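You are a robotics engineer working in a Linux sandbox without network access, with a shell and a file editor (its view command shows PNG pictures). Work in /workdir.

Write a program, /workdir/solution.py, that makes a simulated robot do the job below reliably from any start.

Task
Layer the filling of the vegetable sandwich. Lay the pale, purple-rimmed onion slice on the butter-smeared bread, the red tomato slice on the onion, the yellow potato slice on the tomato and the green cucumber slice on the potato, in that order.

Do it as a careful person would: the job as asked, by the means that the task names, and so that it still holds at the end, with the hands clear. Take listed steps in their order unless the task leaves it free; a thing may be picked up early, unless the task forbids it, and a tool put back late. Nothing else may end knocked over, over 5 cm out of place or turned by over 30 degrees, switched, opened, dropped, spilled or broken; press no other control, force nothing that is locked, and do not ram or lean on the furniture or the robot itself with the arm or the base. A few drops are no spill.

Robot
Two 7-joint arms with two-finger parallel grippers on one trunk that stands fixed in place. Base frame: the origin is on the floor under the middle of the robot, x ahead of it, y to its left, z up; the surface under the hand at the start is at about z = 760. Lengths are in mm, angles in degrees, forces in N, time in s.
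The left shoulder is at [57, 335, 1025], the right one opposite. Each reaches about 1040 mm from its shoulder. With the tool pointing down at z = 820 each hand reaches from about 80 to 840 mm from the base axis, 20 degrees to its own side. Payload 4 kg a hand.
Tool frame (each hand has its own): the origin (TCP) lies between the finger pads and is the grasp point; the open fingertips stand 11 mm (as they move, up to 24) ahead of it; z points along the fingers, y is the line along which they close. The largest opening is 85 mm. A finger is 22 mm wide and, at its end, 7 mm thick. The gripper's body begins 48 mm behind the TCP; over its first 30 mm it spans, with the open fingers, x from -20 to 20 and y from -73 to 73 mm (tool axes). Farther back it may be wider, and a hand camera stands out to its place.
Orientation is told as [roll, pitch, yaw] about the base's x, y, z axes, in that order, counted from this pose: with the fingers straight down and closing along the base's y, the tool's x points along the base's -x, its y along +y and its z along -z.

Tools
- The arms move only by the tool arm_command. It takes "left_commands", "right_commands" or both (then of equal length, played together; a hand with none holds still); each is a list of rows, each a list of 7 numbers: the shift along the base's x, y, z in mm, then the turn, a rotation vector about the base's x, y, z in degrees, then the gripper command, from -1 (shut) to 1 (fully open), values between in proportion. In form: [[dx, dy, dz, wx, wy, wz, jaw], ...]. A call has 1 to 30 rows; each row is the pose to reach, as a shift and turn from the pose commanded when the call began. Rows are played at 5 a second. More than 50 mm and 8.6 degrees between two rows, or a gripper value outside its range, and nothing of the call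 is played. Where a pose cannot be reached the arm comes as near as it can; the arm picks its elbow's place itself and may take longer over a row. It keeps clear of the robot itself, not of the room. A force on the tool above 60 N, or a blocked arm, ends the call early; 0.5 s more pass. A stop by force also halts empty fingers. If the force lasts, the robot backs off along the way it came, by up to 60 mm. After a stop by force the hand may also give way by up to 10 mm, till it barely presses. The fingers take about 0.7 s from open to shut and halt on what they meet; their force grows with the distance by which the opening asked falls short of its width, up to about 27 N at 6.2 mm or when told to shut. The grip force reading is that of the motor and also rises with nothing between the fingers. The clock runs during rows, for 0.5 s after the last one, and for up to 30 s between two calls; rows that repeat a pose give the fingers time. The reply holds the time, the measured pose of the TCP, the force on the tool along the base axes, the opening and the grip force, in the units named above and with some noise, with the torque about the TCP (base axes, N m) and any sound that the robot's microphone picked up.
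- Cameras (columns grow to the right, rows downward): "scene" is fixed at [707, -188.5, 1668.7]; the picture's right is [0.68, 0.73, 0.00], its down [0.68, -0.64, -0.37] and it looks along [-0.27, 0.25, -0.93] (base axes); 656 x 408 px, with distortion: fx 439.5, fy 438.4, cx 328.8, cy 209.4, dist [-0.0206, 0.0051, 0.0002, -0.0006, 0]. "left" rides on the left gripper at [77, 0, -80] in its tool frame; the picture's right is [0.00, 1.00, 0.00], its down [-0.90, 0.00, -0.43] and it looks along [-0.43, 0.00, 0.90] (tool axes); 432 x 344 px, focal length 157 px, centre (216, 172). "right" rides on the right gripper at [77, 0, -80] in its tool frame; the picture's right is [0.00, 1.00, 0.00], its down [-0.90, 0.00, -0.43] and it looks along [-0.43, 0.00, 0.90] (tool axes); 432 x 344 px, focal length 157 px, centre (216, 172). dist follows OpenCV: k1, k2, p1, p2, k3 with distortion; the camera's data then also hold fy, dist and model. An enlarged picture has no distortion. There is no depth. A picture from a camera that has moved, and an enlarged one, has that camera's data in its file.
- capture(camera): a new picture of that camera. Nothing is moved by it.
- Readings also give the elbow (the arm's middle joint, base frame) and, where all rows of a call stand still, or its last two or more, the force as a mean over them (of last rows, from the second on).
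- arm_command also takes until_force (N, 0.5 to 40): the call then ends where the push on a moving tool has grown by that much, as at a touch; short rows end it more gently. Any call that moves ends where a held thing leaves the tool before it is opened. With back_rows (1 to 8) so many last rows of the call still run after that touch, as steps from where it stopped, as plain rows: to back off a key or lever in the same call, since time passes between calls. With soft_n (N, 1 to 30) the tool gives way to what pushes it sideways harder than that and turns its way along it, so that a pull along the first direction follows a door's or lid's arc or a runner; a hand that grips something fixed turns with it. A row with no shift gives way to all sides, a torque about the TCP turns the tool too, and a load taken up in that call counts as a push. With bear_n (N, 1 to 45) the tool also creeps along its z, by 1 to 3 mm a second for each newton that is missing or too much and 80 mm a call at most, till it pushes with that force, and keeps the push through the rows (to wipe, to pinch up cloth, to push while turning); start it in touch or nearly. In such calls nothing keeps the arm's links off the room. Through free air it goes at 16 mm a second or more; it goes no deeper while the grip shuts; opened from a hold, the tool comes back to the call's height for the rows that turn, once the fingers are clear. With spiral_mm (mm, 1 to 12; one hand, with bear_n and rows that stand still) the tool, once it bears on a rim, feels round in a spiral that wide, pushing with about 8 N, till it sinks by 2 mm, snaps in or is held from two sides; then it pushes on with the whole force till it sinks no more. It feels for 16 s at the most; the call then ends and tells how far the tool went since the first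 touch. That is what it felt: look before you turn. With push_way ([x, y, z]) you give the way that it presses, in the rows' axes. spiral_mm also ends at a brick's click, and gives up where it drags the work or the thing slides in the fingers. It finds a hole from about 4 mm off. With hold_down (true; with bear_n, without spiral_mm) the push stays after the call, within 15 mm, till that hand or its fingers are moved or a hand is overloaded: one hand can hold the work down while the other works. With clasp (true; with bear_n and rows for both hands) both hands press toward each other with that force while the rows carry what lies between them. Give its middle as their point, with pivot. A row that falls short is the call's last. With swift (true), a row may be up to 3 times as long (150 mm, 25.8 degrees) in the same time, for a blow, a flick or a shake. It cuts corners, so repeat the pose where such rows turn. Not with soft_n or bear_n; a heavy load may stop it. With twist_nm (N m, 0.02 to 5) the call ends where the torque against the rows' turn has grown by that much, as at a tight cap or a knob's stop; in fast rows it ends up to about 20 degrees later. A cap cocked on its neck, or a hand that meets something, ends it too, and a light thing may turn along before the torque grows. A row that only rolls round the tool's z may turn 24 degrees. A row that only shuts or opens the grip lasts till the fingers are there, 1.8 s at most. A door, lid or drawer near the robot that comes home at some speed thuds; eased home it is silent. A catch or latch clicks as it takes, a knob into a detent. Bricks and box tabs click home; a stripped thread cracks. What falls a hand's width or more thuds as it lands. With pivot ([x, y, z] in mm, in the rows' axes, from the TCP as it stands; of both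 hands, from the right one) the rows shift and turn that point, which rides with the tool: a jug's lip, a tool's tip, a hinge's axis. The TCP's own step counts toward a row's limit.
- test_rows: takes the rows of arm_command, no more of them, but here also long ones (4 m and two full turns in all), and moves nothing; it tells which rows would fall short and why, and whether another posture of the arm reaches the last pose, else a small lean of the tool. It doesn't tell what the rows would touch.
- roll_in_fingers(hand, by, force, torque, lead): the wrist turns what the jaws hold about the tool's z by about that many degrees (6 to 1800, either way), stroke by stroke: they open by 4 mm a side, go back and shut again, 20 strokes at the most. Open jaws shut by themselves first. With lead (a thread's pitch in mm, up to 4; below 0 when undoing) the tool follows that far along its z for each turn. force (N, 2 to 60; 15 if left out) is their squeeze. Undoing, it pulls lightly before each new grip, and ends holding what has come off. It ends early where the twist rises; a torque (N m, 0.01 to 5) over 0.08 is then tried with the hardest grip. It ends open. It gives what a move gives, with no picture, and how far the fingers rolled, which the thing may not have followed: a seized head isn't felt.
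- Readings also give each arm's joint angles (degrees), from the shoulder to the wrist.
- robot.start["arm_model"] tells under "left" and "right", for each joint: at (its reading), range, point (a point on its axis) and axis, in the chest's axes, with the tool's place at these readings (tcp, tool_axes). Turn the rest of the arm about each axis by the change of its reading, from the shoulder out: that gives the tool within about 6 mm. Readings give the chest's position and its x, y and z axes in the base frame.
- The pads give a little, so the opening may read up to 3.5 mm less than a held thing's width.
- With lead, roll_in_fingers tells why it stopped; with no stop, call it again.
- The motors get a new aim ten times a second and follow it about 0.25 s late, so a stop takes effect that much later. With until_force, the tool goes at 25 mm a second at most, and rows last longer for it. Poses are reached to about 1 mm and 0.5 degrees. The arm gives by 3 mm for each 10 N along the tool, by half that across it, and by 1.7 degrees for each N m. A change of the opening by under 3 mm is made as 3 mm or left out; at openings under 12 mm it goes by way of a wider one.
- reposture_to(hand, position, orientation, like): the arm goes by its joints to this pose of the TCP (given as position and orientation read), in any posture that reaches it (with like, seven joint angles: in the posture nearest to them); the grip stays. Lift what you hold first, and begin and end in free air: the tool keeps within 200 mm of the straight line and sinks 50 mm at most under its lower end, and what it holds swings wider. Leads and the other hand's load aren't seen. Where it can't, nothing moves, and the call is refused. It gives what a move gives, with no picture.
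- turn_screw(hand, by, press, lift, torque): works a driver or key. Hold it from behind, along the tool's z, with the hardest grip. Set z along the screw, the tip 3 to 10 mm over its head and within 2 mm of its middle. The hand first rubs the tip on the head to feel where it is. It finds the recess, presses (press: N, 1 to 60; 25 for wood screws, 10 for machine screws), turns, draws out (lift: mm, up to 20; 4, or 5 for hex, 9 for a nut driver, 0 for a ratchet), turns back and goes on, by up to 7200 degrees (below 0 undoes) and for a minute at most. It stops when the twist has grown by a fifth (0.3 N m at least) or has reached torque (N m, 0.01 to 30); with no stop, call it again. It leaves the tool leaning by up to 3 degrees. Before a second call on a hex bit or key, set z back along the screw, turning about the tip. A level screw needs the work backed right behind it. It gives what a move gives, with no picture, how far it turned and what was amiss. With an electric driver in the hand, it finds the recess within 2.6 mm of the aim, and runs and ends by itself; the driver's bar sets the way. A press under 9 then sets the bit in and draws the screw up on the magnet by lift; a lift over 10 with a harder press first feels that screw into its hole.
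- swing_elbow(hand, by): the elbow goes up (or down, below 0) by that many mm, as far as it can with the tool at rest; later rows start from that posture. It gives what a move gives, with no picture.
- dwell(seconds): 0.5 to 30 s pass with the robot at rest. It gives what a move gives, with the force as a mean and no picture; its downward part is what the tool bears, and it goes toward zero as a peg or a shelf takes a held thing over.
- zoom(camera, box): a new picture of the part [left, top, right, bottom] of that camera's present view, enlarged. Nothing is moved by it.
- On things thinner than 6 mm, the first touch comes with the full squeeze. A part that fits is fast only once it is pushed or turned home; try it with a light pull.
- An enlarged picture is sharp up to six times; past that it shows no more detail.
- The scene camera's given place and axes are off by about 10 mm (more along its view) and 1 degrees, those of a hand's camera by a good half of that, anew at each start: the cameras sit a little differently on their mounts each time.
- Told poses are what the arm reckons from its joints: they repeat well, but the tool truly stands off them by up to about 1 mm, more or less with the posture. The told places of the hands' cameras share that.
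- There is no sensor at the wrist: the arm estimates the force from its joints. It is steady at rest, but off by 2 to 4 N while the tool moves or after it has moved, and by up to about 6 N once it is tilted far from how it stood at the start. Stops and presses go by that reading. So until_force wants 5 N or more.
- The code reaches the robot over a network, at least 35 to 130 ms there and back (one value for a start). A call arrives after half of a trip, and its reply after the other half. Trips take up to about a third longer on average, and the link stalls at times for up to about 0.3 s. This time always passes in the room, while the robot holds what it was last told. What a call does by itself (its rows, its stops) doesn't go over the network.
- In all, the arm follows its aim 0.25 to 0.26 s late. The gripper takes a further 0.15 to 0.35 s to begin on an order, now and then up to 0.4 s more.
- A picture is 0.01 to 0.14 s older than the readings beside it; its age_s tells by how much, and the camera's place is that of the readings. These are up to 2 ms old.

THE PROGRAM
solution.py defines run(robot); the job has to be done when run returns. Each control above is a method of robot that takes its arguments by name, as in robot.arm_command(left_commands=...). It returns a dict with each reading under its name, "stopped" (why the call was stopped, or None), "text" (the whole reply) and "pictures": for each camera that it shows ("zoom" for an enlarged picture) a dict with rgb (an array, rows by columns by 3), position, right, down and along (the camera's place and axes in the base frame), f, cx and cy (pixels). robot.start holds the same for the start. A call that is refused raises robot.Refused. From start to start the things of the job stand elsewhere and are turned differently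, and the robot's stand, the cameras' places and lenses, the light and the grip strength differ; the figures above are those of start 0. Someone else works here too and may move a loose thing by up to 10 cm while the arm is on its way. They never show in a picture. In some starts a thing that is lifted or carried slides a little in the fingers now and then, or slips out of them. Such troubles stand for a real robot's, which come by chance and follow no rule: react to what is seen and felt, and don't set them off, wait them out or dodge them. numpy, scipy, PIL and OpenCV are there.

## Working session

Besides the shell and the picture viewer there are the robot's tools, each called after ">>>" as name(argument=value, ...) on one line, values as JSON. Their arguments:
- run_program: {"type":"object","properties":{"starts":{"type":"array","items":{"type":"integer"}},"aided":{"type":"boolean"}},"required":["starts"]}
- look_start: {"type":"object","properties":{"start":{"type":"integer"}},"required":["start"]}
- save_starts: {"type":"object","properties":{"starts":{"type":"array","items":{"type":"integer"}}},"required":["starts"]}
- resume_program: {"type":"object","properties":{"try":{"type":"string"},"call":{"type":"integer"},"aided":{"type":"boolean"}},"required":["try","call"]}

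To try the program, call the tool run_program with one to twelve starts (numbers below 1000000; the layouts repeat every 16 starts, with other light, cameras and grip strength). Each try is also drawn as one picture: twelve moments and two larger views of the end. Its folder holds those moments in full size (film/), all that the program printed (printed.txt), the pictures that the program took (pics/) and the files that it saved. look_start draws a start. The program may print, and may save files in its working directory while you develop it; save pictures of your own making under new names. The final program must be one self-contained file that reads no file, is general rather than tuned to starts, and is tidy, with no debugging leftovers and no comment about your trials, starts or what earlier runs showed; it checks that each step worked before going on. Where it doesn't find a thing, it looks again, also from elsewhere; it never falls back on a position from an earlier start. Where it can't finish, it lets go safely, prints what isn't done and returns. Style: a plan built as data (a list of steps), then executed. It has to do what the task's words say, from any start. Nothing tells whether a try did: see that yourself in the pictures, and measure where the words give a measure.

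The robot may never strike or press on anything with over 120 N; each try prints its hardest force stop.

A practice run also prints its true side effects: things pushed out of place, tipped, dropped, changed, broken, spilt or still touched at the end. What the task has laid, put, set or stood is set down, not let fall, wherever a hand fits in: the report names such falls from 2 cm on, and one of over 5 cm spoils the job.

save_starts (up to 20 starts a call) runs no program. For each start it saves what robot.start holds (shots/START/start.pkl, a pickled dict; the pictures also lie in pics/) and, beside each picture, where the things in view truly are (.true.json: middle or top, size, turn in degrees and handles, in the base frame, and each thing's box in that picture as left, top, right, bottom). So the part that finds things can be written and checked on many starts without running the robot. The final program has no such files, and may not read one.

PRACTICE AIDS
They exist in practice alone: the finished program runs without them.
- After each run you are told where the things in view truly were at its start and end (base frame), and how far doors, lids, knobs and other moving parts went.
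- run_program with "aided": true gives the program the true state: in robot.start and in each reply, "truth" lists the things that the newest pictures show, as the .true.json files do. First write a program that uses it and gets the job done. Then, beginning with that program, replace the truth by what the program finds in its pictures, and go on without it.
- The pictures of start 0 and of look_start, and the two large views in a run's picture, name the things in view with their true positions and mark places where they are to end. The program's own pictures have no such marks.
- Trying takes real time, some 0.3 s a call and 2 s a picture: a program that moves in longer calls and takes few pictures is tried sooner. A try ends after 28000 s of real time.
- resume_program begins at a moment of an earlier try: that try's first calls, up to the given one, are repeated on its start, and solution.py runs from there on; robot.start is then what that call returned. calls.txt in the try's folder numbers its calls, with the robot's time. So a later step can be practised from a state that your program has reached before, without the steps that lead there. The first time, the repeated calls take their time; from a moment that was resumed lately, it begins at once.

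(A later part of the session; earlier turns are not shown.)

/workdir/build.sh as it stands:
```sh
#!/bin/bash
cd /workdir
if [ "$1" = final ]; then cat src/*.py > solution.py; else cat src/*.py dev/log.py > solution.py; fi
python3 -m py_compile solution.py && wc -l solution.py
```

```bash
cd /workdir && cat dev/log.py dev/sum.sh && ls runs && ls runs/017_start216 && ./build.sh
```

```text
# ======================= development logging (not part of the final program)
import pickle, traceback, functools, time as _time
_LOG=open('log.txt','w'); _TRUTH={}; _DATA=[]; _T=[0.]
_N={'onion':'onion slice','tomato':'tomato slice','potato':'boiled potato slice','cucumber':'cucumber slice','bread':'butter-smeared bread slice'}
def _p(*a): print('%6.1f'%_T[0],*a,file=_LOG); _LOG.flush()
def _r(x,n=1): return None if x is None else np.round(np.asarray(x,float),n).tolist()
def _top(n):
    t=_TRUTH.get(_N[n])
    return t and np.array([*t['centre'][:2],t['top_z'] if 'top_z' in t else t['foot_top_z'][1]])
def _err(n,p):
    t=_top(n); return None if t is None or p is None else _r(p-t)
class _Proxy:
    def __init__(s,r): s._r=r; s.start=r.start; s.Refused=r.Refused; s._see(r.start)
    def _see(s,rep):
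        _T[0]=rep.get('time_s',_T[0])
        for t in rep.get('truth',[]): _TRUTH[t['name']]=t
    def __getattr__(s,n):
        f=getattr(s._r,n)
        def g(**k):
            rep=f(**k); s._see(rep)
            if rep.get('stopped'): _p('   STOP',n,rep['stopped'][:90])
            if 'sound' in rep.get('text','').lower() : _p('   SOUND',[l for l in rep['text'].splitlines() if 'sound' in l.lower()])
            return rep
        return g
def _wrap(cls,name,after):
    f=getattr(cls,name) if isinstance(cls,type) else cls[name]
    @functools.wraps(f)
    def g(*a,**k):
        r=f(*a,**k); after(r,*a,**k); return r
    if isinstance(cls,type): setattr(cls,name,g)
    else: cls[name]=g
_G=globals()
for _s in ('survey','check','pick','lay','withdraw'):
    def _mk(s,f=None):
        f=getattr(Job,s)
        def g(self,*a):
            _p('==',s,*a,'try',self.tries)
            try: return f(self,*a)
            except Trouble as e: _p('!!',e); raise
        setattr(Job,s,g)
    _mk(_s)
_wrap(Job,'survey',lambda r,s:_p(' leads',{n:(_r(p[:2],0),_err(n,p),len(s.leads.get(n,[]))) for n,p in s.places.items()}))
_wrap(Job,'sight',lambda r,s,a,n,near:_p(' sight',a.side,n,_r(r[0]),'err',_err(n,r[0]),'cam z',r[1] and _r(r[1].origin[2],0),'lean',a.pose.lean))
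_wrap(Job,'measure',lambda r,s,a,n:_p(' measure',n,r and (_r(r.centre),'err',_err(n,r.centre),'grad',_r(r.gradient,2),r.rim is not None and _r([f(width_along(r.rim,d) for d in RAYS) for f in (min,max)]))))
_wrap(_G,'triangulate',lambda r,v,p:_p('   tri',len(v),_r(r[0]),'miss %.2f'%r[1]) if len(v)<3 or r[1]>.6 else None)
_wrap(_G,'fit_mount',lambda r,c,v,p:_p('   mount',len(v),_r(c.mount,2),_r(r[0]),'miss %.2f'%r[1]))
_wrap(Job,'choose_grasp',lambda r,s,a,n,p:_p(' grasp',a.side,n,'turn %.0f lean %.0f tilt %.0f'%(r[0].heading-a.radial(p.centre),r[0].lean,r[1])))
_wrap(Job,'confirm_hold',lambda r,s,v:_p('   hold',_r(s.hold.offset),'err',_err(s.hold.name,s.held_centre()),'gf',s.hold.arm.reading('finger_force'),'w',s.hold.arm.reading('grip_width'),'tilt',_TRUTH.get(_N[s.hold.name],{}).get('tilt')))
_wrap(Job,'set_down',lambda r,s,f,h:_p('   set down at',_r(f),'err',_err(s.stack[-1],f)))
_wrap(Arm,'grip_force',lambda r,a:_p('     jaw %.1f'%a.opening,a.reading('grip_width'),'%.2f'%r) if r>.17 else None)
_wrap(Arm,'pinch',lambda r,a,w,f:_p('   PINCH',r,'vision %.1f asked %.1f'%(w,a.opening),'read',a.reading('grip_width'),'gf',a.reading('finger_force')))
def _fol(r,a,poses,**k):
    q=a.reading('joint angles')
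    if r==OUT_OF_REACH or min(q[1],q[5])<6 or max(abs(q[0]),abs(q[2]),abs(q[4]))>130 or abs(q[6])>168: _p('   JOINTS',r,a.side,_r(poses[-1].position),_r(poses[-1][1:]),'by %.1f'%np.linalg.norm(a.measured()[0]-poses[-1].position),_r(q,0))
    _T.append(max(p.position[2] for p in poses))
_wrap(Arm,'follow',_fol)
_wrap(Job,'carry',lambda r,s,g:_p('   carry top',_r(_T[-1]),'goal',_r(g.position)))
def _keep(r,a,*x): _DATA.append(dict(t=_T[0],side=a.side,pic=r.picture,mount=a.camera.mount.copy(),cast=a.camera.cast,args=x,truth={k:_TRUTH.get(v) for k,v in _N.items()}))
_wrap(Arm,'zoom',_keep); _wrap(Arm,'capture',_keep)
_run=run
def _v(r,s,v,n,c,h):
    if v.camera is s.scene_camera and n=='onion': _DATA.append(dict(t=_T[0],side='scene',pic=v.picture,mount=v.camera.mount,cast=v.camera.cast,args=('scene',),truth={k:_TRUTH.get(x) for k,x in _N.items()}))
_wrap(Job,'leads_in',_v)
_wrap(Job,'untangle',lambda r,s,a:_p('   UNTANGLE',a.side,a.reading('joint angles')))
def run(robot):
    _DATA.extend(dict(t=0,side=h,pic=robot.start['pictures'][h],mount=np.zeros(6),cast=Camera(robot.start['pictures'][h]).cast,args=('start',),truth={}) for h in ('left','right'))
    try: _run(_Proxy(robot))
    except Exception: _p(traceback.format_exc()); raise
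    finally: pickle.dump(_DATA,open('data.pkl','wb'))
#!/bin/bash
for d in "$@"; do echo "## $d"; grep -E "JOINTS|UNTANGLE|STOP|SOUND|!!|Traceback|Error" $d/log.txt | cut -c1-170 | head -${N:-12}
grep -E "carry top" $d/log.txt | awk '{printf "top %s/%s ", $4, $8}'; echo
grep -E "grasp|jaw|PINCH" $d/log.txt | awk '/grasp/{printf "\n  %s %s t%s l%s: ",$3,$4,$6,$8} /jaw/{printf "%s>%s ",$3,$5} /PINCH/{printf "(vision %s %s)",$5,$3}'; echo; done
002_start0
006_start0
007_start1
007_start2
007_start3
007_start6
008_start6
009_start0
010_start0
010_start13
010_start7
010_start8
011_start0
012_start0
012_start1
012_start10
012_start11
012_start2
012_start3
012_start5
012_start6
013_start13
014_start13
015_start0
015_start11
015_start13
015_start4
015_start7
015_start9
016_start112
016_start113
016_start114
016_start115
016_start116
016_start125
016_start126
016_start127
017_start213
017_start214
017_start215
017_start216
017_start217
017_start218
017_start219
017_start220
calls.txt
data.pkl
film
film.png
log.txt
pics
printed.txt
solution.py
1183 solution.py
```

>>> run_program(starts=[300,301,302,303,304,305,306,307,308,309,310,311])

```text
start 300: the program ran to its end; ended at 431 s after 301 calls; force stops 0; side effects: none; picture: runs/018_start300/film.png
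truly, at the start (base frame, mm): onion slice middle [804.0, 7.0, 764.0], turned -1.0 degrees; butter-smeared bread slice middle [462.0, -33.0, 786.0]; tomato slice middle [382.0, 165.0, 764.0], turned -25.0 degrees; boiled potato slice middle [571.0, 102.0, 764.0], turned -164.0 degrees; cucumber slice middle [461.0, 146.0, 763.0], turned 96.0 degrees; steel butter spoon middle [453.0, -231.0, 766.0], turned 77.0 degrees; bread slice middle [448.0, -38.0, 773.0]; speckled side plate middle [446.0, -41.0, 769.0], turned -90.0 degrees; steel plate of salad slices middle [490.0, 405.0, 769.0], turned -90.0 degrees; tomato ketchup bottle flip lid middle [825.0, -350.0, 960.0], turned to -0.0 degrees (shut 0.0, open 150.0); tiny steel salt bowl middle [802.0, -255.0, 774.0], turned -90.0 degrees; small steel dip bowl middle [838.0, -150.0, 778.0], turned -90.0 degrees; tomato ketchup bottle middle [825.0, -350.0, 858.0], turned -98.0 degrees; lunch box lid middle [680.0, -523.0, 827.0], turned to -0.0 degrees (shut 0.0, open 105.0); lunch box middle [680.0, -520.0, 782.0], turned -2.0 degrees; block of soft butter middle [785.0, 261.0, 777.0]
truly, at the end (base frame, mm): onion slice middle [460.0, -32.0, 795.0], turned -130.0 degrees; butter-smeared bread slice middle [462.0, -33.0, 785.0]; tomato slice middle [462.0, -34.0, 803.0], turned -90.0 degrees; boiled potato slice middle [462.0, -32.0, 812.0], turned 88.0 degrees; cucumber slice middle [463.0, -34.0, 819.0], turned 109.0 degrees; lunch box lid middle [680.0, -523.0, 827.0], turned to -0.0 degrees (shut 0.0, open 105.0); steel plate of salad slices middle [490.0, 405.0, 769.0], turned -90.0 degrees; lunch box middle [680.0, -520.0, 782.0], turned -2.0 degrees; steel plate of onion and potato middle [490.0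, 660.0, 769.0], turned -90.0 degrees; tomato ketchup bottle flip lid middle [825.0, -350.0, 960.0], turned to -0.0 degrees (shut 0.0, open 150.0); bread slice middle [762.0, 468.0, 786.0]; sandwich press switch middle [671.0, -685.0, 788.0], turned to -7.0 degrees (shut -7.0, open 7.0); bread slice middle [759.0, 470.0, 773.0]; sandwich press lid middle [557.0, -795.0, 853.0], turned to -0.0 degrees (shut 0.0, open 100.0); plate of spare bread middle [760.0, 470.0, 769.0], turned -50.0 degrees; tomato ketchup bottle middle [825.0, -350.0, 858.0], turned -98.0 degrees
truly, parts that move: tomato ketchup bottle flip lid turns from 0 (shut) to 150 (open) degrees: -0 at the start, -0 to -0 on the way, -0 at the end; lunch box lid turns from 0 (shut) to 105 (open) degrees: -0 at the start, -0 to -0 on the way, -0 at the end; sandwich press switch turns from -7 (shut) to 7 (open) degrees: -7 at the start, -7 to -7 on the way, -7 at the end; sandwich press lid turns from 0 (shut) to 100 (open) degrees: -0 at the start, -0 to -0 on the way, -0 at the end; dial turns from 0 (shut) to 355 (open) degrees: 0 at the start, 0 to 0 on the way, 0 at the end
Done: onion, tomato, potato and cucumber lie on the buttered bread in that order.

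start 301: the program ran to its end; ended at 506 s after 341 calls; force stops 0; side effects: none; picture: runs/018_start301/film.png
truly, at the start (base frame, mm): onion slice middle [742.0, -416.0, 764.0], turned -124.0 degrees; butter-smeared bread slice middle [512.0, -83.0, 786.0]; tomato slice middle [801.0, -55.0, 764.0], turned 154.0 degrees; boiled potato slice middle [705.0, 168.0, 764.0], turned -124.0 degrees; cucumber slice middle [656.0, 7.0, 763.0], turned -92.0 degrees; sandwich press lid middle [607.0, -845.0, 853.0], turned to -0.0 degrees (shut 0.0, open 100.0); bread slice middle [498.0, -88.0, 773.0]; sandwich press middle [584.0, -845.0, 794.0], turned 90.0 degrees; speckled side plate middle [496.0, -90.0, 769.0], turned -90.0 degrees; sandwich press cord middle [397.0, -1012.0, 795.0]; steel plate of salad slices middle [540.0, 355.0, 769.0], turned -90.0 degrees; sandwich press switch middle [721.0, -735.0, 788.0], turned to -7.0 degrees (shut -7.0, open 7.0); lunch box lid middle [730.0, -573.0, 827.0], turned to -0.0 degrees (shut 0.0, open 105.0)
truly, at the end (base frame, mm): onion slice middle [511.0, -82.0, 796.0], turned 161.0 degrees; butter-smeared bread slice middle [512.0, -83.0, 786.0]; tomato slice middle [510.0, -82.0, 803.0], turned -170.0 degrees; boiled potato slice middle [512.0, -83.0, 812.0], turned -102.0 degrees; cucumber slice middle [512.0, -82.0, 819.0], turned -66.0 degrees; steel plate of salad slices middle [540.0, 355.0, 769.0], turned -90.0 degrees; steel plate of onion and potato middle [540.0, 610.0, 769.0], turned -90.0 degrees; lunch box lid middle [730.0, -573.0, 827.0], turned to -0.0 degrees (shut 0.0, open 105.0); steel butter spoon middle [503.0, -281.0, 766.0], turned 77.0 degrees; lunch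 box middle [730.0, -570.0, 782.0], turned -2.0 degrees; tomato ketchup bottle flip lid middle [875.0, -400.0, 960.0], turned to -0.0 degrees (shut 0.0, open 150.0); bread slice middle [812.0, 418.0, 786.0]; bread slice middle [809.0, 420.0, 773.0]; plate of spare bread middle [810.0, 420.0, 769.0], turned -50.0 degrees; tomato ketchup bottle middle [875.0, -400.0, 858.0], turned -98.0 degrees; sandwich press switch middle [721.0, -735.0, 788.0], turned to -7.0 degrees (shut -7.0, open 7.0)
truly, parts that move: sandwich press lid turns from 0 (shut) to 100 (open) degrees: -0 at the start, -0 to -0 on the way, -0 at the end; sandwich press switch turns from -7 (shut) to 7 (open) degrees: -7 at the start, -7 to -7 on the way, -7 at the end; lunch box lid turns from 0 (shut) to 105 (open) degrees: -0 at the start, -0 to -0 on the way, -0 at the end; tomato ketchup bottle flip lid turns from 0 (shut) to 150 (open) degrees: -0 at the start, -0 to -0 on the way, -0 at the end; dial turns from 0 (shut) to 355 (open) degrees: 0 at the start, 0 to 0 on the way, 0 at the end
pick potato: the potato has moved
pick potato: the potato does not show from enough sides
pick potato: the potato is not where it was expected
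Done: onion, tomato, potato and cucumber lie on the buttered bread in that order.

start 302: the program ran to its end; ended at 469 s after 305 calls; force stops 0; side effects: none; picture: runs/018_start302/film.png
truly, at the start (base frame, mm): onion slice middle [695.0, -332.0, 764.0], turned 149.0 degrees; butter-smeared bread slice middle [462.0, -33.0, 786.0]; tomato slice middle [591.0, 215.0, 764.0], turned 55.0 degrees; boiled potato slice middle [686.0, 92.0, 764.0], turned -69.0 degrees; cucumber slice middle [626.0, -86.0, 763.0], turned 119.0 degrees; steel butter spoon middle [453.0, -231.0, 766.0], turned 77.0 degrees; bread slice middle [448.0, -38.0, 773.0]; speckled side plate middle [446.0, -41.0, 769.0], turned -90.0 degrees; tomato ketchup bottle flip lid middle [825.0, -350.0, 960.0], turned to -0.0 degrees (shut 0.0, open 150.0); steel plate of salad slices middle [490.0, 405.0, 769.0], turned -90.0 degrees; tomato ketchup bottle middle [825.0, -350.0, 858.0], turned -98.0 degrees; lunch box lid middle [680.0, -523.0, 827.0], turned to -0.0 degrees (shut 0.0, open 105.0); tiny steel salt bowl middle [802.0, -255.0, 774.0], turned -90.0 degrees; lunch box middle [680.0, -520.0, 782.0], turned -2.0 degrees; small steel dip bowl middle [838.0, -150.0, 778.0], turned -90.0 degrees
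truly, at the end (base frame, mm): onion slice middle [460.0, -33.0, 795.0], turned 116.0 degrees; butter-smeared bread slice middle [462.0, -33.0, 785.0]; tomato slice middle [460.0, -32.0, 803.0], turned 76.0 degrees; boiled potato slice middle [459.0, -33.0, 812.0], turned -81.0 degrees; cucumber slice middle [460.0, -32.0, 819.0], turned 173.0 degrees; lunch box lid middle [680.0, -523.0, 827.0], turned to -0.0 degrees (shut 0.0, open 105.0); steel plate of salad slices middle [490.0, 405.0, 769.0], turned -90.0 degrees; lunch box middle [680.0, -520.0, 782.0], turned -2.0 degrees; steel plate of onion and potato middle [490.0, 660.0, 769.0], turned -90.0 degrees; tomato ketchup bottle flip lid middle [825.0, -350.0, 960.0], turned to -0.0 degrees (shut 0.0, open 150.0); bread slice middle [762.0, 468.0, 786.0]; bread slice middle [759.0, 470.0, 773.0]; plate of spare bread middle [760.0, 470.0, 769.0], turned -50.0 degrees; sandwich press lid middle [557.0, -795.0, 853.0], turned to -0.0 degrees (shut 0.0, open 100.0); tomato ketchup bottle middle [825.0, -350.0, 858.0], turned -98.0 degrees; steel butter spoon middle [453.0, -231.0, 766.0], turned 77.0 degrees
truly, parts that move: tomato ketchup bottle flip lid turns from 0 (shut) to 150 (open) degrees: -0 at the start, -0 to -0 on the way, -0 at the end; lunch box lid turns from 0 (shut) to 105 (open) degrees: -0 at the start, -0 to -0 on the way, -0 at the end; sandwich press lid turns from 0 (shut) to 100 (open) degrees: -0 at the start, -0 to -0 on the way, -0 at the end; dial turns from 0 (shut) to 355 (open) degrees: 0 at the start, 0 to 0 on the way, 0 at the end
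Done: onion, tomato, potato and cucumber lie on the buttered bread in that order.

start 303: the program ran to its end; ended at 473 s after 316 calls; force stops 0; side effects: none; picture: runs/018_start303/film.png
truly, at the start (base frame, mm): onion slice middle [709.0, -17.0, 764.0], turned -92.0 degrees; butter-smeared bread slice middle [412.0, 17.0, 786.0]; tomato slice middle [505.0, 283.0, 764.0], turned 113.0 degrees; boiled potato slice middle [535.0, 46.0, 764.0], turned 168.0 degrees; cucumber slice middle [681.0, -152.0, 763.0], turned -137.0 degrees; steel butter spoon middle [403.0, -181.0, 766.0], turned 77.0 degrees; tomato ketchup bottle flip lid middle [775.0, -300.0, 960.0], turned to -0.0 degrees (shut 0.0, open 150.0); bread slice middle [398.0, 12.0, 773.0]; speckled side plate middle [396.0, 9.0, 769.0], turned -90.0 degrees; tomato ketchup bottle middle [775.0, -300.0, 858.0], turned -98.0 degrees; tiny steel salt bowl middle [752.0, -205.0, 774.0], turned -90.0 degrees; lunch box lid middle [630.0, -473.0, 827.0], turned to -0.0 degrees (shut 0.0, open 105.0); steel plate of salad slices middle [440.0, 455.0, 769.0], turned -90.0 degrees; small steel dip bowl middle [788.0, -100.0, 778.0], turned -90.0 degrees; lunch box middle [630.0, -470.0, 782.0], turned -2.0 degrees; block of soft butter middle [735.0, 311.0, 777.0]
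truly, at the end (base frame, mm): onion slice middle [403.0, 21.0, 795.0], turned -15.0 degrees; butter-smeared bread slice middle [412.0, 17.0, 785.0]; tomato slice middle [404.0, 20.0, 803.0], turned 127.0 degrees; boiled potato slice middle [405.0, 19.0, 812.0], turned 117.0 degrees; cucumber slice middle [405.0, 20.0, 819.0], turned -69.0 degrees; lunch box lid middle [630.0, -473.0, 827.0], turned to -0.0 degrees (shut 0.0, open 105.0); steel plate of salad slices middle [440.0, 455.0, 769.0], turned -90.0 degrees; lunch box middle [630.0, -470.0, 782.0], turned -2.0 degrees; sandwich press switch middle [621.0, -635.0, 788.0], turned to -7.0 degrees (shut -7.0, open 7.0); tomato ketchup bottle flip lid middle [775.0, -300.0, 960.0], turned to -0.0 degrees (shut 0.0, open 150.0); sandwich press lid middle [507.0, -745.0, 853.0], turned to -0.0 degrees (shut 0.0, open 100.0); plate of spare bread middle [710.0, 520.0, 769.0], turned -50.0 degrees; dial middle [790.0, -430.0, 808.0], turned to 0.0 degrees (shut 0.0, open 355.0); sandwich press middle [484.0, -745.0, 794.0], turned 90.0 degrees; tomato ketchup bottle middle [775.0, -300.0, 858.0], turned -98.0 degrees; steel plate of onion and potato middle [440.0, 710.0, 769.0], turned -90.0 degrees
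truly, parts that move: tomato ketchup bottle flip lid turns from 0 (shut) to 150 (open) degrees: -0 at the start, -0 to -0 on the way, -0 at the end; lunch box lid turns from 0 (shut) to 105 (open) degrees: -0 at the start, -0 to -0 on the way, -0 at the end; dial turns from 0 (shut) to 355 (open) degrees: 0 at the start, 0 to 0 on the way, 0 at the end; sandwich press switch turns from -7 (shut) to 7 (open) degrees: -7 at the start, -7 to -7 on the way, -7 at the end; sandwich press lid turns from 0 (shut) to 100 (open) degrees: -0 at the start, -0 to -0 on the way, -0 at the end
Done: onion, tomato, potato and cucumber lie on the buttered bread in that order.

start 304: the program ran to its end; ended at 415 s after 293 calls; force stops 0; side effects: none; picture: runs/018_start304/film.png
truly, at the start (base frame, mm): onion slice middle [714.0, 34.0, 764.0], turned -94.0 degrees; butter-smeared bread slice middle [462.0, -33.0, 786.0]; tomato slice middle [595.0, 128.0, 764.0], turned -18.0 degrees; boiled potato slice middle [424.0, 117.0, 764.0], turned -96.0 degrees; cucumber slice middle [796.0, -19.0, 763.0], turned 112.0 degrees; steel plate of salad slices middle [490.0, 405.0, 769.0], turned -90.0 degrees; steel butter spoon middle [453.0, -231.0, 766.0], turned 77.0 degrees; block of soft butter middle [785.0, 261.0, 777.0]; steel butter dish middle [785.0, 260.0, 767.0], turned -90.0 degrees; bread slice middle [448.0, -38.0, 773.0]; speckled side plate middle [446.0, -41.0, 769.0], turned -90.0 degrees; bread slice middle [762.0, 468.0, 786.0]; bread slice middle [759.0, 470.0, 773.0]; plate of spare bread middle [760.0, 470.0, 769.0], turned -50.0 degrees; tomato ketchup bottle flip lid middle [825.0, -350.0, 960.0], turned to -0.0 degrees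 (shut 0.0, open 150.0); steel bowl of green chutney middle [828.0, 100.0, 782.0], turned -90.0 degrees
truly, at the end (base frame, mm): onion slice middle [460.0, -31.0, 795.0], turned -107.0 degrees; butter-smeared bread slice middle [462.0, -33.0, 785.0]; tomato slice middle [461.0, -33.0, 803.0], turned -89.0 degrees; boiled potato slice middle [462.0, -34.0, 812.0], turned -97.0 degrees; cucumber slice middle [461.0, -34.0, 819.0], turned 48.0 degrees; lunch box lid middle [680.0, -523.0, 827.0], turned to -0.0 degrees (shut 0.0, open 105.0); steel plate of salad slices middle [490.0, 405.0, 769.0], turned -90.0 degrees; lunch box middle [680.0, -520.0, 782.0], turned -2.0 degrees; steel plate of onion and potato middle [490.0, 660.0, 769.0], turned -90.0 degrees; bread slice middle [762.0, 468.0, 786.0]; bread slice middle [759.0, 470.0, 773.0]; plate of spare bread middle [760.0, 470.0, 769.0], turned -50.0 degrees; sandwich press lid middle [557.0, -795.0, 853.0], turned to -0.0 degrees (shut 0.0, open 100.0); tomato ketchup bottle middle [825.0, -350.0, 858.0], turned -98.0 degrees; steel butter spoon middle [453.0, -231.0, 766.0], turned 77.0 degrees; dial middle [840.0, -480.0, 808.0], turned to 0.0 degrees (shut 0.0, open 355.0)
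truly, parts that move: tomato ketchup bottle flip lid turns from 0 (shut) to 150 (open) degrees: -0 at the start, -0 to -0 on the way, -0 at the end; lunch box lid turns from 0 (shut) to 105 (open) degrees: -0 at the start, -0 to -0 on the way, -0 at the end; sandwich press lid turns from 0 (shut) to 100 (open) degrees: -0 at the start, -0 to -0 on the way, -0 at the end; dial turns from 0 (shut) to 355 (open) degrees: 0 at the start, 0 to 0 on the way, 0 at the end
Done: onion, tomato, potato and cucumber lie on the buttered bread in that order.

start 305: the program did not end by itself; ended at 30 s after 13 calls; force stops 0; side effects: none; picture: runs/018_start305/film.png
truly, at the start (base frame, mm): onion slice middle [733.0, -97.0, 764.0], turned -50.0 degrees; butter-smeared bread slice middle [462.0, -83.0, 786.0]; tomato slice middle [671.0, 103.0, 764.0], turned 160.0 degrees; boiled potato slice middle [384.0, 130.0, 764.0], turned 73.0 degrees; cucumber slice middle [473.0, 46.0, 763.0], turned 155.0 degrees; steel plate of salad slices middle [490.0, 355.0, 769.0], turned -90.0 degrees; bread slice middle [448.0, -88.0, 773.0]; speckled side plate middle [446.0, -91.0, 769.0], turned -90.0 degrees; steel butter spoon middle [453.0, -281.0, 766.0], turned 77.0 degrees; block of soft butter middle [785.0, 211.0, 777.0]; steel butter dish middle [785.0, 210.0, 767.0], turned -90.0 degrees; bread slice middle [762.0, 418.0, 786.0]; bread slice middle [759.0, 420.0, 773.0]; plate of spare bread middle [760.0, 420.0, 769.0], turned -50.0 degrees; steel bowl of green chutney middle [828.0, 50.0, 782.0], turned -90.0 degrees
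truly, at the end (base frame, mm): onion slice middle [733.0, -97.0, 764.0], turned -50.0 degrees; butter-smeared bread slice middle [462.0, -83.0, 786.0]; tomato slice middle [671.0, 103.0, 764.0], turned 160.0 degrees; boiled potato slice middle [384.0, 130.0, 764.0], turned 73.0 degrees; cucumber slice middle [473.0, 46.0, 763.0], turned 155.0 degrees; lunch box lid middle [680.0, -573.0, 827.0], turned to -0.0 degrees (shut 0.0, open 105.0); steel plate of salad slices middle [490.0, 355.0, 769.0], turned -90.0 degrees; steel plate of onion and potato middle [490.0, 610.0, 769.0], turned -90.0 degrees; tomato ketchup bottle flip lid middle [825.0, -400.0, 960.0], turned to -0.0 degrees (shut 0.0, open 150.0); lunch box middle [680.0, -570.0, 782.0], turned -2.0 degrees; steel butter spoon middle [453.0, -281.0, 766.0], turned 77.0 degrees; bread slice middle [762.0, 418.0, 786.0]; bread slice middle [759.0, 420.0, 773.0]; tomato ketchup bottle middle [825.0, -400.0, 858.0], turned -98.0 degrees; plate of spare bread middle [760.0, 420.0, 769.0], turned -50.0 degrees; steel chutney spoon middle [762.0, 571.0, 766.0], turned -6.0 degrees
truly, parts that move: tomato ketchup bottle flip lid turns from 0 (shut) to 150 (open) degrees: -0 at the start, -0 to -0 on the way, -0 at the end; lunch box lid turns from 0 (shut) to 105 (open) degrees: -0 at the start, -0 to -0 on the way, -0 at the end

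start 306: the program ran to its end; ended at 466 s after 302 calls; force stops 0; side effects: none; picture: runs/018_start306/film.png
truly, at the start (base frame, mm): onion slice middle [665.0, -105.0, 764.0], turned -64.0 degrees; butter-smeared bread slice middle [462.0, -33.0, 786.0]; tomato slice middle [403.0, 172.0, 764.0], turned -12.0 degrees; boiled potato slice middle [538.0, 187.0, 764.0], turned -71.0 degrees; cucumber slice middle [683.0, -10.0, 763.0], turned -66.0 degrees; steel butter spoon middle [453.0, -231.0, 766.0], turned 77.0 degrees; bread slice middle [448.0, -38.0, 773.0]; speckled side plate middle [446.0, -41.0, 769.0], turned -90.0 degrees; steel plate of salad slices middle [490.0, 405.0, 769.0], turned -90.0 degrees; tomato ketchup bottle flip lid middle [825.0, -350.0, 960.0], turned to -0.0 degrees (shut 0.0, open 150.0); tomato ketchup bottle middle [825.0, -350.0, 858.0], turned -98.0 degrees; tiny steel salt bowl middle [802.0, -255.0, 774.0], turned -90.0 degrees; lunch box lid middle [680.0, -523.0, 827.0], turned to -0.0 degrees (shut 0.0, open 105.0); small steel dip bowl middle [838.0, -150.0, 778.0], turned -90.0 degrees; lunch box middle [680.0, -520.0, 782.0], turned -2.0 degrees; block of soft butter middle [785.0, 261.0, 777.0]
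truly, at the end (base frame, mm): onion slice middle [459.0, -32.0, 795.0], turned -38.0 degrees; butter-smeared bread slice middle [462.0, -33.0, 786.0]; tomato slice middle [461.0, -31.0, 803.0], turned -1.0 degrees; boiled potato slice middle [461.0, -31.0, 811.0], turned -96.0 degrees; cucumber slice middle [462.0, -30.0, 819.0], turned -80.0 degrees; lunch box lid middle [680.0, -523.0, 827.0], turned to -0.0 degrees (shut 0.0, open 105.0); steel plate of salad slices middle [490.0, 405.0, 769.0], turned -90.0 degrees; lunch box middle [680.0, -520.0, 782.0], turned -2.0 degrees; steel plate of onion and potato middle [490.0, 660.0, 769.0], turned -90.0 degrees; tomato ketchup bottle flip lid middle [825.0, -350.0, 960.0], turned to -0.0 degrees (shut 0.0, open 150.0); bread slice middle [762.0, 468.0, 786.0]; bread slice middle [759.0, 470.0, 773.0]; plate of spare bread middle [760.0, 470.0, 769.0], turned -50.0 degrees; sandwich press lid middle [557.0, -795.0, 853.0], turned to -0.0 degrees (shut 0.0, open 100.0); tomato ketchup bottle middle [825.0, -350.0, 858.0], turned -98.0 degrees; steel butter spoon middle [453.0, -231.0, 766.0], turned 77.0 degrees
truly, parts that move: tomato ketchup bottle flip lid turns from 0 (shut) to 150 (open) degrees: -0 at the start, -0 to -0 on the way, -0 at the end; lunch box lid turns from 0 (shut) to 105 (open) degrees: -0 at the start, -0 to -0 on the way, -0 at the end; sandwich press lid turns from 0 (shut) to 100 (open) degrees: -0 at the start, -0 to -0 on the way, -0 at the end; dial turns from 0 (shut) to 355 (open) degrees: 0 at the start, 0 to 0 on the way, 0 at the end
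Done: onion, tomato, potato and cucumber lie on the buttered bread in that order.

start 307: the program ran to its end; ended at 459 s after 299 calls; force stops 0; side effects: none; picture: runs/018_start307/film.png
truly, at the start (base frame, mm): onion slice middle [608.0, -349.0, 764.0], turned -57.0 degrees; butter-smeared bread slice middle [512.0, -33.0, 786.0]; tomato slice middle [722.0, 277.0, 764.0], turned 95.0 degrees; boiled potato slice middle [459.0, 101.0, 764.0], turned -31.0 degrees; cucumber slice middle [817.0, -3.0, 763.0], turned 96.0 degrees; steel butter spoon middle [503.0, -231.0, 766.0], turned 77.0 degrees; bread slice middle [498.0, -38.0, 773.0]; speckled side plate middle [496.0, -41.0, 769.0], turned -90.0 degrees; steel plate of salad slices middle [540.0, 405.0, 769.0], turned -90.0 degrees; tomato ketchup bottle flip lid middle [875.0, -350.0, 960.0], turned to -0.0 degrees (shut 0.0, open 150.0); tiny steel salt bowl middle [852.0, -255.0, 774.0], turned -90.0 degrees; tomato ketchup bottle middle [875.0, -350.0, 858.0], turned -98.0 degrees; lunch box lid middle [730.0, -523.0, 827.0], turned to -0.0 degrees (shut 0.0, open 105.0)
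truly, at the end (base frame, mm): onion slice middle [510.0, -33.0, 795.0], turned -22.0 degrees; butter-smeared bread slice middle [512.0, -33.0, 785.0]; tomato slice middle [512.0, -32.0, 803.0], turned 31.0 degrees; boiled potato slice middle [513.0, -33.0, 812.0], turned 9.0 degrees; cucumber slice middle [512.0, -33.0, 819.0], turned 28.0 degrees; steel plate of salad slices middle [540.0, 405.0, 769.0], turned -90.0 degrees; lunch box lid middle [730.0, -523.0, 827.0], turned to -0.0 degrees (shut 0.0, open 105.0); steel plate of onion and potato middle [540.0, 660.0, 769.0], turned -90.0 degrees; lunch box middle [730.0, -520.0, 782.0], turned -2.0 degrees; sandwich press lid middle [607.0, -795.0, 853.0], turned to -0.0 degrees (shut 0.0, open 100.0); tomato ketchup bottle flip lid middle [875.0, -350.0, 960.0], turned to -0.0 degrees (shut 0.0, open 150.0); sandwich press switch middle [721.0, -685.0, 788.0], turned to -7.0 degrees (shut -7.0, open 7.0); steel butter spoon middle [503.0, -231.0, 766.0], turned 77.0 degrees; bread slice middle [812.0, 468.0, 786.0]; bread slice middle [809.0, 470.0, 773.0]; plate of spare bread middle [810.0, 470.0, 769.0], turned -50.0 degrees
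truly, parts that move: tomato ketchup bottle flip lid turns from 0 (shut) to 150 (open) degrees: -0 at the start, -0 to -0 on the way, -0 at the end; lunch box lid turns from 0 (shut) to 105 (open) degrees: -0 at the start, -0 to -0 on the way, -0 at the end; sandwich press lid turns from 0 (shut) to 100 (open) degrees: -0 at the start, -0 to -0 on the way, -0 at the end; sandwich press switch turns from -7 (shut) to 7 (open) degrees: -7 at the start, -7 to -7 on the way, -7 at the end; dial turns from 0 (shut) to 355 (open) degrees: 0 at the start, 0 to 0 on the way, 0 at the end
Done: onion, tomato, potato and cucumber lie on the buttered bread in that order.

start 308: the program ran to its end; ended at 447 s after 310 calls; force stops 0; side effects: none; picture: runs/018_start308/film.png
truly, at the start (base frame, mm): onion slice middle [688.0, -210.0, 764.0], turned -137.0 degrees; butter-smeared bread slice middle [462.0, -33.0, 786.0]; tomato slice middle [692.0, 32.0, 764.0], turned -23.0 degrees; boiled potato slice middle [454.0, 85.0, 764.0], turned -177.0 degrees; cucumber slice middle [529.0, 153.0, 763.0], turned 153.0 degrees; steel butter spoon middle [453.0, -231.0, 766.0], turned 77.0 degrees; bread slice middle [448.0, -38.0, 773.0]; speckled side plate middle [446.0, -40.0, 769.0], turned -90.0 degrees; steel plate of salad slices middle [490.0, 405.0, 769.0], turned -90.0 degrees; block of soft butter middle [785.0, 261.0, 777.0]; steel butter dish middle [785.0, 260.0, 767.0], turned -90.0 degrees; steel bowl of green chutney middle [828.0, 100.0, 782.0], turned -90.0 degrees; bread slice middle [762.0, 468.0, 786.0]; tomato ketchup bottle flip lid middle [825.0, -350.0, 960.0], turned to -0.0 degrees (shut 0.0, open 150.0)
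truly, at the end (base frame, mm): onion slice middle [461.0, -32.0, 795.0], turned 170.0 degrees; butter-smeared bread slice middle [462.0, -33.0, 785.0]; tomato slice middle [460.0, -33.0, 803.0], turned -38.0 degrees; boiled potato slice middle [458.0, -33.0, 812.0], turned 133.0 degrees; cucumber slice middle [460.0, -34.0, 819.0], turned 112.0 degrees; lunch box lid middle [680.0, -523.0, 827.0], turned to -0.0 degrees (shut 0.0, open 105.0); steel plate of salad slices middle [490.0, 405.0, 769.0], turned -90.0 degrees; lunch box middle [680.0, -520.0, 782.0], turned -2.0 degrees; steel plate of onion and potato middle [490.0, 660.0, 769.0], turned -90.0 degrees; bread slice middle [762.0, 468.0, 786.0]; bread slice middle [759.0, 470.0, 773.0]; plate of spare bread middle [760.0, 470.0, 769.0], turned -50.0 degrees; sandwich press lid middle [557.0, -795.0, 853.0], turned to -0.0 degrees (shut 0.0, open 100.0); tomato ketchup bottle middle [825.0, -350.0, 858.0], turned -98.0 degrees; steel butter spoon middle [453.0, -231.0, 766.0], turned 77.0 degrees; dial middle [840.0, -480.0, 808.0], turned to 0.0 degrees (shut 0.0, open 355.0)
truly, parts that move: tomato ketchup bottle flip lid turns from 0 (shut) to 150 (open) degrees: -0 at the start, -0 to -0 on the way, -0 at the end; lunch box lid turns from 0 (shut) to 105 (open) degrees: -0 at the start, -0 to -0 on the way, -0 at the end; sandwich press lid turns from 0 (shut) to 100 (open) degrees: -0 at the start, -0 to -0 on the way, -0 at the end; dial turns from 0 (shut) to 355 (open) degrees: 0 at the start, 0 to 0 on the way, 0 at the end
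Done: onion, tomato, potato and cucumber lie on the buttered bread in that order.

start 309: the program ran to its end; ended at 466 s after 307 calls; force stops 0; side effects: none; picture: runs/018_start309/film.png
truly, at the start (base frame, mm): onion slice middle [591.0, -216.0, 764.0], turned -60.0 degrees; butter-smeared bread slice middle [462.0, 17.0, 786.0]; tomato slice middle [737.0, 50.0, 764.0], turned 80.0 degrees; boiled potato slice middle [673.0, 338.0, 764.0], turned 73.0 degrees; cucumber slice middle [594.0, -91.0, 763.0], turned 4.0 degrees; steel butter spoon middle [453.0, -181.0, 766.0], turned 77.0 degrees; steel plate of salad slices middle [490.0, 455.0, 769.0], turned -90.0 degrees; bread slice middle [448.0, 12.0, 773.0]; speckled side plate middle [446.0, 9.0, 769.0], turned -90.0 degrees; block of soft butter middle [785.0, 311.0, 777.0]; steel butter dish middle [785.0, 310.0, 767.0], turned -90.0 degrees; tomato ketchup bottle flip lid middle [825.0, -300.0, 960.0], turned to -0.0 degrees (shut 0.0, open 150.0); tiny steel salt bowl middle [802.0, -205.0, 774.0], turned -90.0 degrees; tomato ketchup bottle middle [825.0, -300.0, 858.0], turned -98.0 degrees; bread slice middle [762.0, 518.0, 786.0]; lunch box lid middle [680.0, -473.0, 827.0], turned to -0.0 degrees (shut 0.0, open 105.0)
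truly, at the end (base frame, mm): onion slice middle [460.0, 18.0, 795.0], turned -1.0 degrees; butter-smeared bread slice middle [462.0, 17.0, 786.0]; tomato slice middle [462.0, 19.0, 803.0], turned 65.0 degrees; boiled potato slice middle [463.0, 18.0, 811.0], turned 105.0 degrees; cucumber slice middle [462.0, 18.0, 819.0], turned 11.0 degrees; lunch box lid middle [680.0, -473.0, 827.0], turned to -0.0 degrees (shut 0.0, open 105.0); steel plate of salad slices middle [490.0, 455.0, 769.0], turned -90.0 degrees; lunch box middle [680.0, -470.0, 782.0], turned -2.0 degrees; sandwich press lid middle [557.0, -745.0, 853.0], turned to -0.0 degrees (shut 0.0, open 100.0); bread slice middle [762.0, 518.0, 786.0]; tomato ketchup bottle flip lid middle [825.0, -300.0, 960.0], turned to -0.0 degrees (shut 0.0, open 150.0); steel plate of onion and potato middle [490.0, 710.0, 769.0], turned -90.0 degrees; sandwich press middle [534.0, -745.0, 794.0], turned 90.0 degrees; bread slice middle [759.0, 520.0, 773.0]; plate of spare bread middle [760.0, 520.0, 769.0], turned -50.0 degrees; dial middle [840.0, -430.0, 808.0], turned to 0.0 degrees (shut 0.0, open 355.0)
truly, parts that move: tomato ketchup bottle flip lid turns from 0 (shut) to 150 (open) degrees: -0 at the start, -0 to -0 on the way, -0 at the end; lunch box lid turns from 0 (shut) to 105 (open) degrees: -0 at the start, -0 to -0 on the way, -0 at the end; dial turns from 0 (shut) to 355 (open) degrees: 0 at the start, 0 to 0 on the way, 0 at the end; sandwich press lid turns from 0 (shut) to 100 (open) degrees: -0 at the start, -0 to -0 on the way, -0 at the end; sandwich press switch turns from -7 (shut) to 7 (open) degrees: -7 at the start, -7 to -7 on the way, -7 at the end
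Done: onion, tomato, potato and cucumber lie on the buttered bread in that order.

start 310: the program did not end by itself; ended at 30 s after 13 calls; force stops 0; side effects: none; picture: runs/018_start310/film.png
truly, at the start (base frame, mm): onion slice middle [581.0, -93.0, 764.0], turned -117.0 degrees; butter-smeared bread slice middle [462.0, -33.0, 786.0]; tomato slice middle [415.0, 200.0, 764.0], turned -158.0 degrees; boiled potato slice middle [415.0, 102.0, 764.0], turned 47.0 degrees; cucumber slice middle [567.0, 114.0, 763.0], turned 109.0 degrees; steel plate of salad slices middle [490.0, 405.0, 769.0], turned -90.0 degrees; bread slice middle [448.0, -38.0, 773.0]; steel butter spoon middle [453.0, -231.0, 766.0], turned 77.0 degrees; speckled side plate middle [446.0, -41.0, 769.0], turned -90.0 degrees; bread slice middle [762.0, 468.0, 786.0]; bread slice middle [759.0, 470.0, 773.0]; block of soft butter middle [785.0, 261.0, 777.0]; plate of spare bread middle [760.0, 470.0, 769.0], turned -50.0 degrees; steel butter dish middle [785.0, 260.0, 767.0], turned -90.0 degrees; steel plate of onion and potato middle [490.0, 660.0, 769.0], turned -90.0 degrees; steel chutney spoon middle [762.0, 621.0, 766.0], turned -6.0 degrees
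truly, at the end (base frame, mm): onion slice middle [581.0, -93.0, 764.0], turned -117.0 degrees; butter-smeared bread slice middle [462.0, -33.0, 786.0]; tomato slice middle [415.0, 200.0, 764.0], turned -158.0 degrees; boiled potato slice middle [415.0, 102.0, 764.0], turned 47.0 degrees; cucumber slice middle [567.0, 114.0, 763.0], turned 109.0 degrees; lunch box lid middle [680.0, -523.0, 827.0], turned to -0.0 degrees (shut 0.0, open 105.0); steel plate of salad slices middle [490.0, 405.0, 769.0], turned -90.0 degrees; lunch box middle [680.0, -520.0, 782.0], turned -2.0 degrees; steel plate of onion and potato middle [490.0, 660.0, 769.0], turned -90.0 degrees; bread slice middle [762.0, 468.0, 786.0]; bread slice middle [759.0, 470.0, 773.0]; plate of spare bread middle [760.0, 470.0, 769.0], turned -50.0 degrees; sandwich press lid middle [557.0, -795.0, 853.0], turned to -0.0 degrees (shut 0.0, open 100.0); tomato ketchup bottle middle [825.0, -350.0, 858.0], turned -98.0 degrees; steel butter spoon middle [453.0, -231.0, 766.0], turned 77.0 degrees; dial middle [840.0, -480.0, 808.0], turned to 0.0 degrees (shut 0.0, open 355.0)
truly, parts that move: lunch box lid turns from 0 (shut) to 105 (open) degrees: -0 at the start, -0 to -0 on the way, -0 at the end; sandwich press lid turns from 0 (shut) to 100 (open) degrees: -0 at the start, -0 to -0 on the way, -0 at the end; dial turns from 0 (shut) to 355 (open) degrees: 0 at the start, 0 to 0 on the way, 0 at the end; tomato ketchup bottle flip lid turns from 0 (shut) to 150 (open) degrees: -0 at the start, -0 to -0 on the way, -0 at the end

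start 311: the program ran to its end; ended at 444 s after 303 calls; force stops 0; side effects: none; picture: runs/018_start311/film.png
truly, at the start (base frame, mm): onion slice middle [652.0, -626.0, 764.0], turned -59.0 degrees; butter-smeared bread slice middle [586.0, -349.0, 786.0]; tomato slice middle [794.0, -383.0, 764.0], turned -36.0 degrees; boiled potato slice middle [712.0, -398.0, 764.0], turned 138.0 degrees; cucumber slice middle [749.0, -611.0, 763.0], turned -173.0 degrees; steel butter spoon middle [440.0, -483.0, 766.0], turned 32.0 degrees; bread slice middle [573.0, -344.0, 773.0]; speckled side plate middle [570.0, -344.0, 769.0], turned -135.0 degrees; tomato ketchup bottle flip lid middle [619.0, -830.0, 960.0], turned to -0.0 degrees (shut 0.0, open 150.0); tomato ketchup bottle middle [619.0, -831.0, 858.0], turned -143.0 degrees; lunch box lid middle [394.0, -850.0, 827.0], turned to -0.0 degrees (shut 0.0, open 105.0); tiny steel salt bowl middle [670.0, -747.0, 774.0], turned -135.0 degrees; lunch box middle [396.0, -848.0, 782.0], turned -47.0 degrees; small steel dip bowl middle [769.0, -698.0, 778.0], turned -135.0 degrees
truly, at the end (base frame, mm): onion slice middle [585.0, -347.0, 795.0], turned -55.0 degrees; butter-smeared bread slice middle [586.0, -349.0, 785.0]; tomato slice middle [588.0, -347.0, 803.0], turned -43.0 degrees; boiled potato slice middle [585.0, -346.0, 812.0], turned 152.0 degrees; cucumber slice middle [587.0, -346.0, 819.0], turned -150.0 degrees; steel butter spoon middle [440.0, -483.0, 766.0], turned 32.0 degrees; bread slice middle [573.0, -344.0, 773.0]; speckled side plate middle [570.0, -344.0, 769.0], turned -135.0 degrees; tomato ketchup bottle flip lid middle [619.0, -830.0, 960.0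], turned to -0.0 degrees (shut 0.0, open 150.0); tiny steel salt bowl middle [670.0, -747.0, 774.0], turned -135.0 degrees; tomato ketchup bottle middle [619.0, -831.0, 858.0], turned -143.0 degrees; small steel dip bowl middle [769.0, -698.0, 778.0], turned -135.0 degrees
truly, parts that move: tomato ketchup bottle flip lid turns from 0 (shut) to 150 (open) degrees: -0 at the start, -0 to -0 on the way, -0 at the end; lunch box lid turns from 0 (shut) to 105 (open) degrees: -0 at the start, -0 to -0 on the way, -0 at the end
Done: onion, tomato, potato and cucumber lie on the buttered bread in that order.
```

```bash
cd /workdir && for s in 305 310; do echo "#### $s"; ls runs/018_start$s; cat runs/018_start$s/printed.txt; cat runs/018_start$s/log.txt; cut -c1-200 runs/018_start$s/calls.txt; done; echo; grep -n -A40 "== pick potato try 0" runs/018_start301/log.txt | cut -c1-200; nproc; free -g
```

```text
#### 305
calls.txt
film
film.png
log.txt
pics
printed.txt
solution.py
   0.0 == survey try 0
1 4.8 s arm_command
2 7.6 s arm_command
3 7.7 s capture
4 12.4 s arm_command
5 15.2 s arm_command
6 15.3 s capture
7 19.2 s arm_command
8 19.2 s capture
9 23.0 s arm_command
10 26.6 s arm_command
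11 26.7 s capture
12 30.3 s arm_command
13 30.4 s capture
#### 310
calls.txt
film
film.png
log.txt
pics
printed.txt
solution.py
   0.0 == survey try 0
1 4.8 s arm_command
2 7.4 s arm_command
3 7.5 s capture
4 12.1 s arm_command
5 14.8 s arm_command
6 14.9 s capture
7 18.7 s arm_command
8 18.8 s capture
9 22.4 s arm_command
10 25.9 s arm_command
11 26.0 s capture
12 29.6 s arm_command
13 29.7 s capture

37: 246.4 == pick potato try 0
38- 249.5  sight right potato [516.3, -217.7, 768.0] err None cam z 993.0 lean 0.0
39- 254.9    tri 3 [517.3, -222.6, 783.7] miss 5.14
40- 254.9    tri 3 [515.8, -226.4, 773.2] miss 1.23
41- 254.9    tri 2 [516.6, -223.3, 770.3] miss 0.28
42- 254.9  measure potato ([516.6, -223.3, 770.3], 'err', None, 'grad', [0.19, -0.22], [41.3, 51.5])
43- 254.9  grasp right potato turn 50 lean 0 tilt 0
44- 260.3 !! the potato has moved
45- 260.3 == pick potato try 1
46- 263.1  sight right potato [516.4, -218.0, 770.3] err None cam z 995.0 lean 0.0
47- 268.5    tri 3 [517.0, -222.0, 781.9] miss 6.77
48- 268.5    tri 3 [516.4, -224.1, 772.2] miss 3.92
49- 268.5 !! the potato does not show from enough sides
50- 268.5 == pick potato try 2
51- 271.4  sight right potato [516.7, -220.7, 770.3] err None cam z 996.0 lean 0.0
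52- 276.9    tri 3 [517.0, -223.2, 782.9] miss 3.46
53- 276.9    tri 3 [516.0, -225.5, 770.6] miss 1.79
54- 276.9    tri 3 [518.0, -220.4, 777.9] miss 2.64
55- 276.9 !! the potato is not where it was expected
56- 276.9 == pick potato try 3
57- 276.9 == survey try 3
58- 293.4  leads {'bread': ([510.0, -82.0], None, 0), 'onion': ([511.0, -83.0], None, 0), 'tomato': ([512.0, -82.0], None, 0), 'cucumber': ([646.0, 11.0], None, 2), 'potato': ([695.0, 169.0], None, 2)
59- 306.9  sight left tomato [503.1, -78.2, 807.8] err None cam z 1028.0 lean 0.0
60- 326.9    mount 7 [-3.32, -7.22, -3.8, -0.01, 0.32, -0.04] [510.5, -81.8, 808.3] miss 0.26
61- 326.9    mount 7 [-3.28, -7.21, -3.83, -0.01, 0.3, -0.04] [510.5, -81.8, 808.4] miss 0.25
62- 326.9    mount 7 [-3.35, -7.16, -3.89, -0.0, 0.32, -0.04] [510.5, -81.8, 808.4] miss 0.27
63- 326.9  measure tomato ([510.5, -81.8, 808.4], 'err', None, 'grad', [-0.01, 0.04], [47.4, 50.6])
64- 334.5  sight left potato [704.6, 168.3, 768.0] err None cam z 989.0 lean 0.0
65- 340.2  measure potato ([704.3, 168.3, 768.4], 'err', None, 'grad', [0.01, 0.02], [40.0, 48.9])
66- 340.2  grasp left potato turn -50 lean 0 tilt 0
67- 392.1      jaw 39.5 40.0 0.72
68- 392.1    PINCH True vision 40.0 asked 39.5 read 40.0 gf 0.8
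69- 394.0    hold [-3.1, 0.7, 15.7] err None gf 0.8 w 40.0 tilt None
70- 394.0 == lay potato try 0
71- 401.6    carry top 849.5 goal [468.9, -41.6, 849.5]
72- 401.6    hold [-3.5, 0.7, 15.7] err None gf 1.3 w 40.0 tilt None
73- 408.1    set down at [510.6, -81.8, 807.8] err None
74- 408.1 == check potato try 0
75- 411.7  sight left potato [510.8, -82.1, 817.4] err None cam z 1038.0 lean 0.0
76- 417.4  measure potato ([510.8, -81.7, 814.3], 'err', None, 'grad', [-0.07, -0.06], [41.1, 48.0])
77- 417.4 == pick cucumber try 0
2
               total        used        free      shared  buff/cache   available
Mem:               3           0           3           0           0           3
Swap:              0           0           0
```

```bash
cd /workdir && ls runs/018_start305/pics && cat dev/lib.py | head -40; dmesg 2>/dev/null | tail -5; cat /sys/fs/cgroup/memory.events /sys/fs/cgroup/memory.max /sys/fs/cgroup/memory.peak 2>/dev/null; free -m; df -h /workdir /tmp; du -sh runs shots
```

```text
000_left.json
000_left.png
000_right.json
000_right.png
000_scene.json
000_scene.png
004_left.json
004_left.png
008_right.json
008_right.png
010_left.json
010_left.png
014_right.json
014_right.png
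017_scene.json
017_scene.png
import glob,pickle,json,time,sys
for f in sorted(glob.glob('/workdir/src/[a-y]_*.py')): exec(compile(open(f).read(),f,'exec'))
from PIL import Image
DEBUG=[]
def tile(v,c,half=38,n=150,rims=()):
    g=level_grid(c,half,2*half/n); uv=(v.project(g)-.5).astype('f4')
    im=cv2.remap(v.picture['rgb'],uv,None,cv2.INTER_LINEAR)[:n,:n].copy()
    for P,col in rims:
        for p in P: 
            j,i=((p[:2]-c[:2]+half)*n/(2*half)).round().astype(int)
            if 0<=i<n and 0<=j<n: im[i,j]=col
    return im
def sheet(ims,cols,out='/workdir/pics/a.png'):
    ims=list(ims)
    while len(ims)%cols: ims.append(ims[0]*0)
    Image.fromarray(np.vstack([np.hstack(ims[i:i+cols]) for i in range(0,len(ims),cols)])).save(out)
               total        used        free      shared  buff/cache   available
Mem:            3984         357        3326          13         526        3626
Swap:              0           0           0
Filesystem      Size  Used Avail Use% Mounted on
/dev/vda        252G  3.6G   78G   5% /
/dev/vda        252G  3.6G   78G   5% /
2.0G	runs
191M	shots
```

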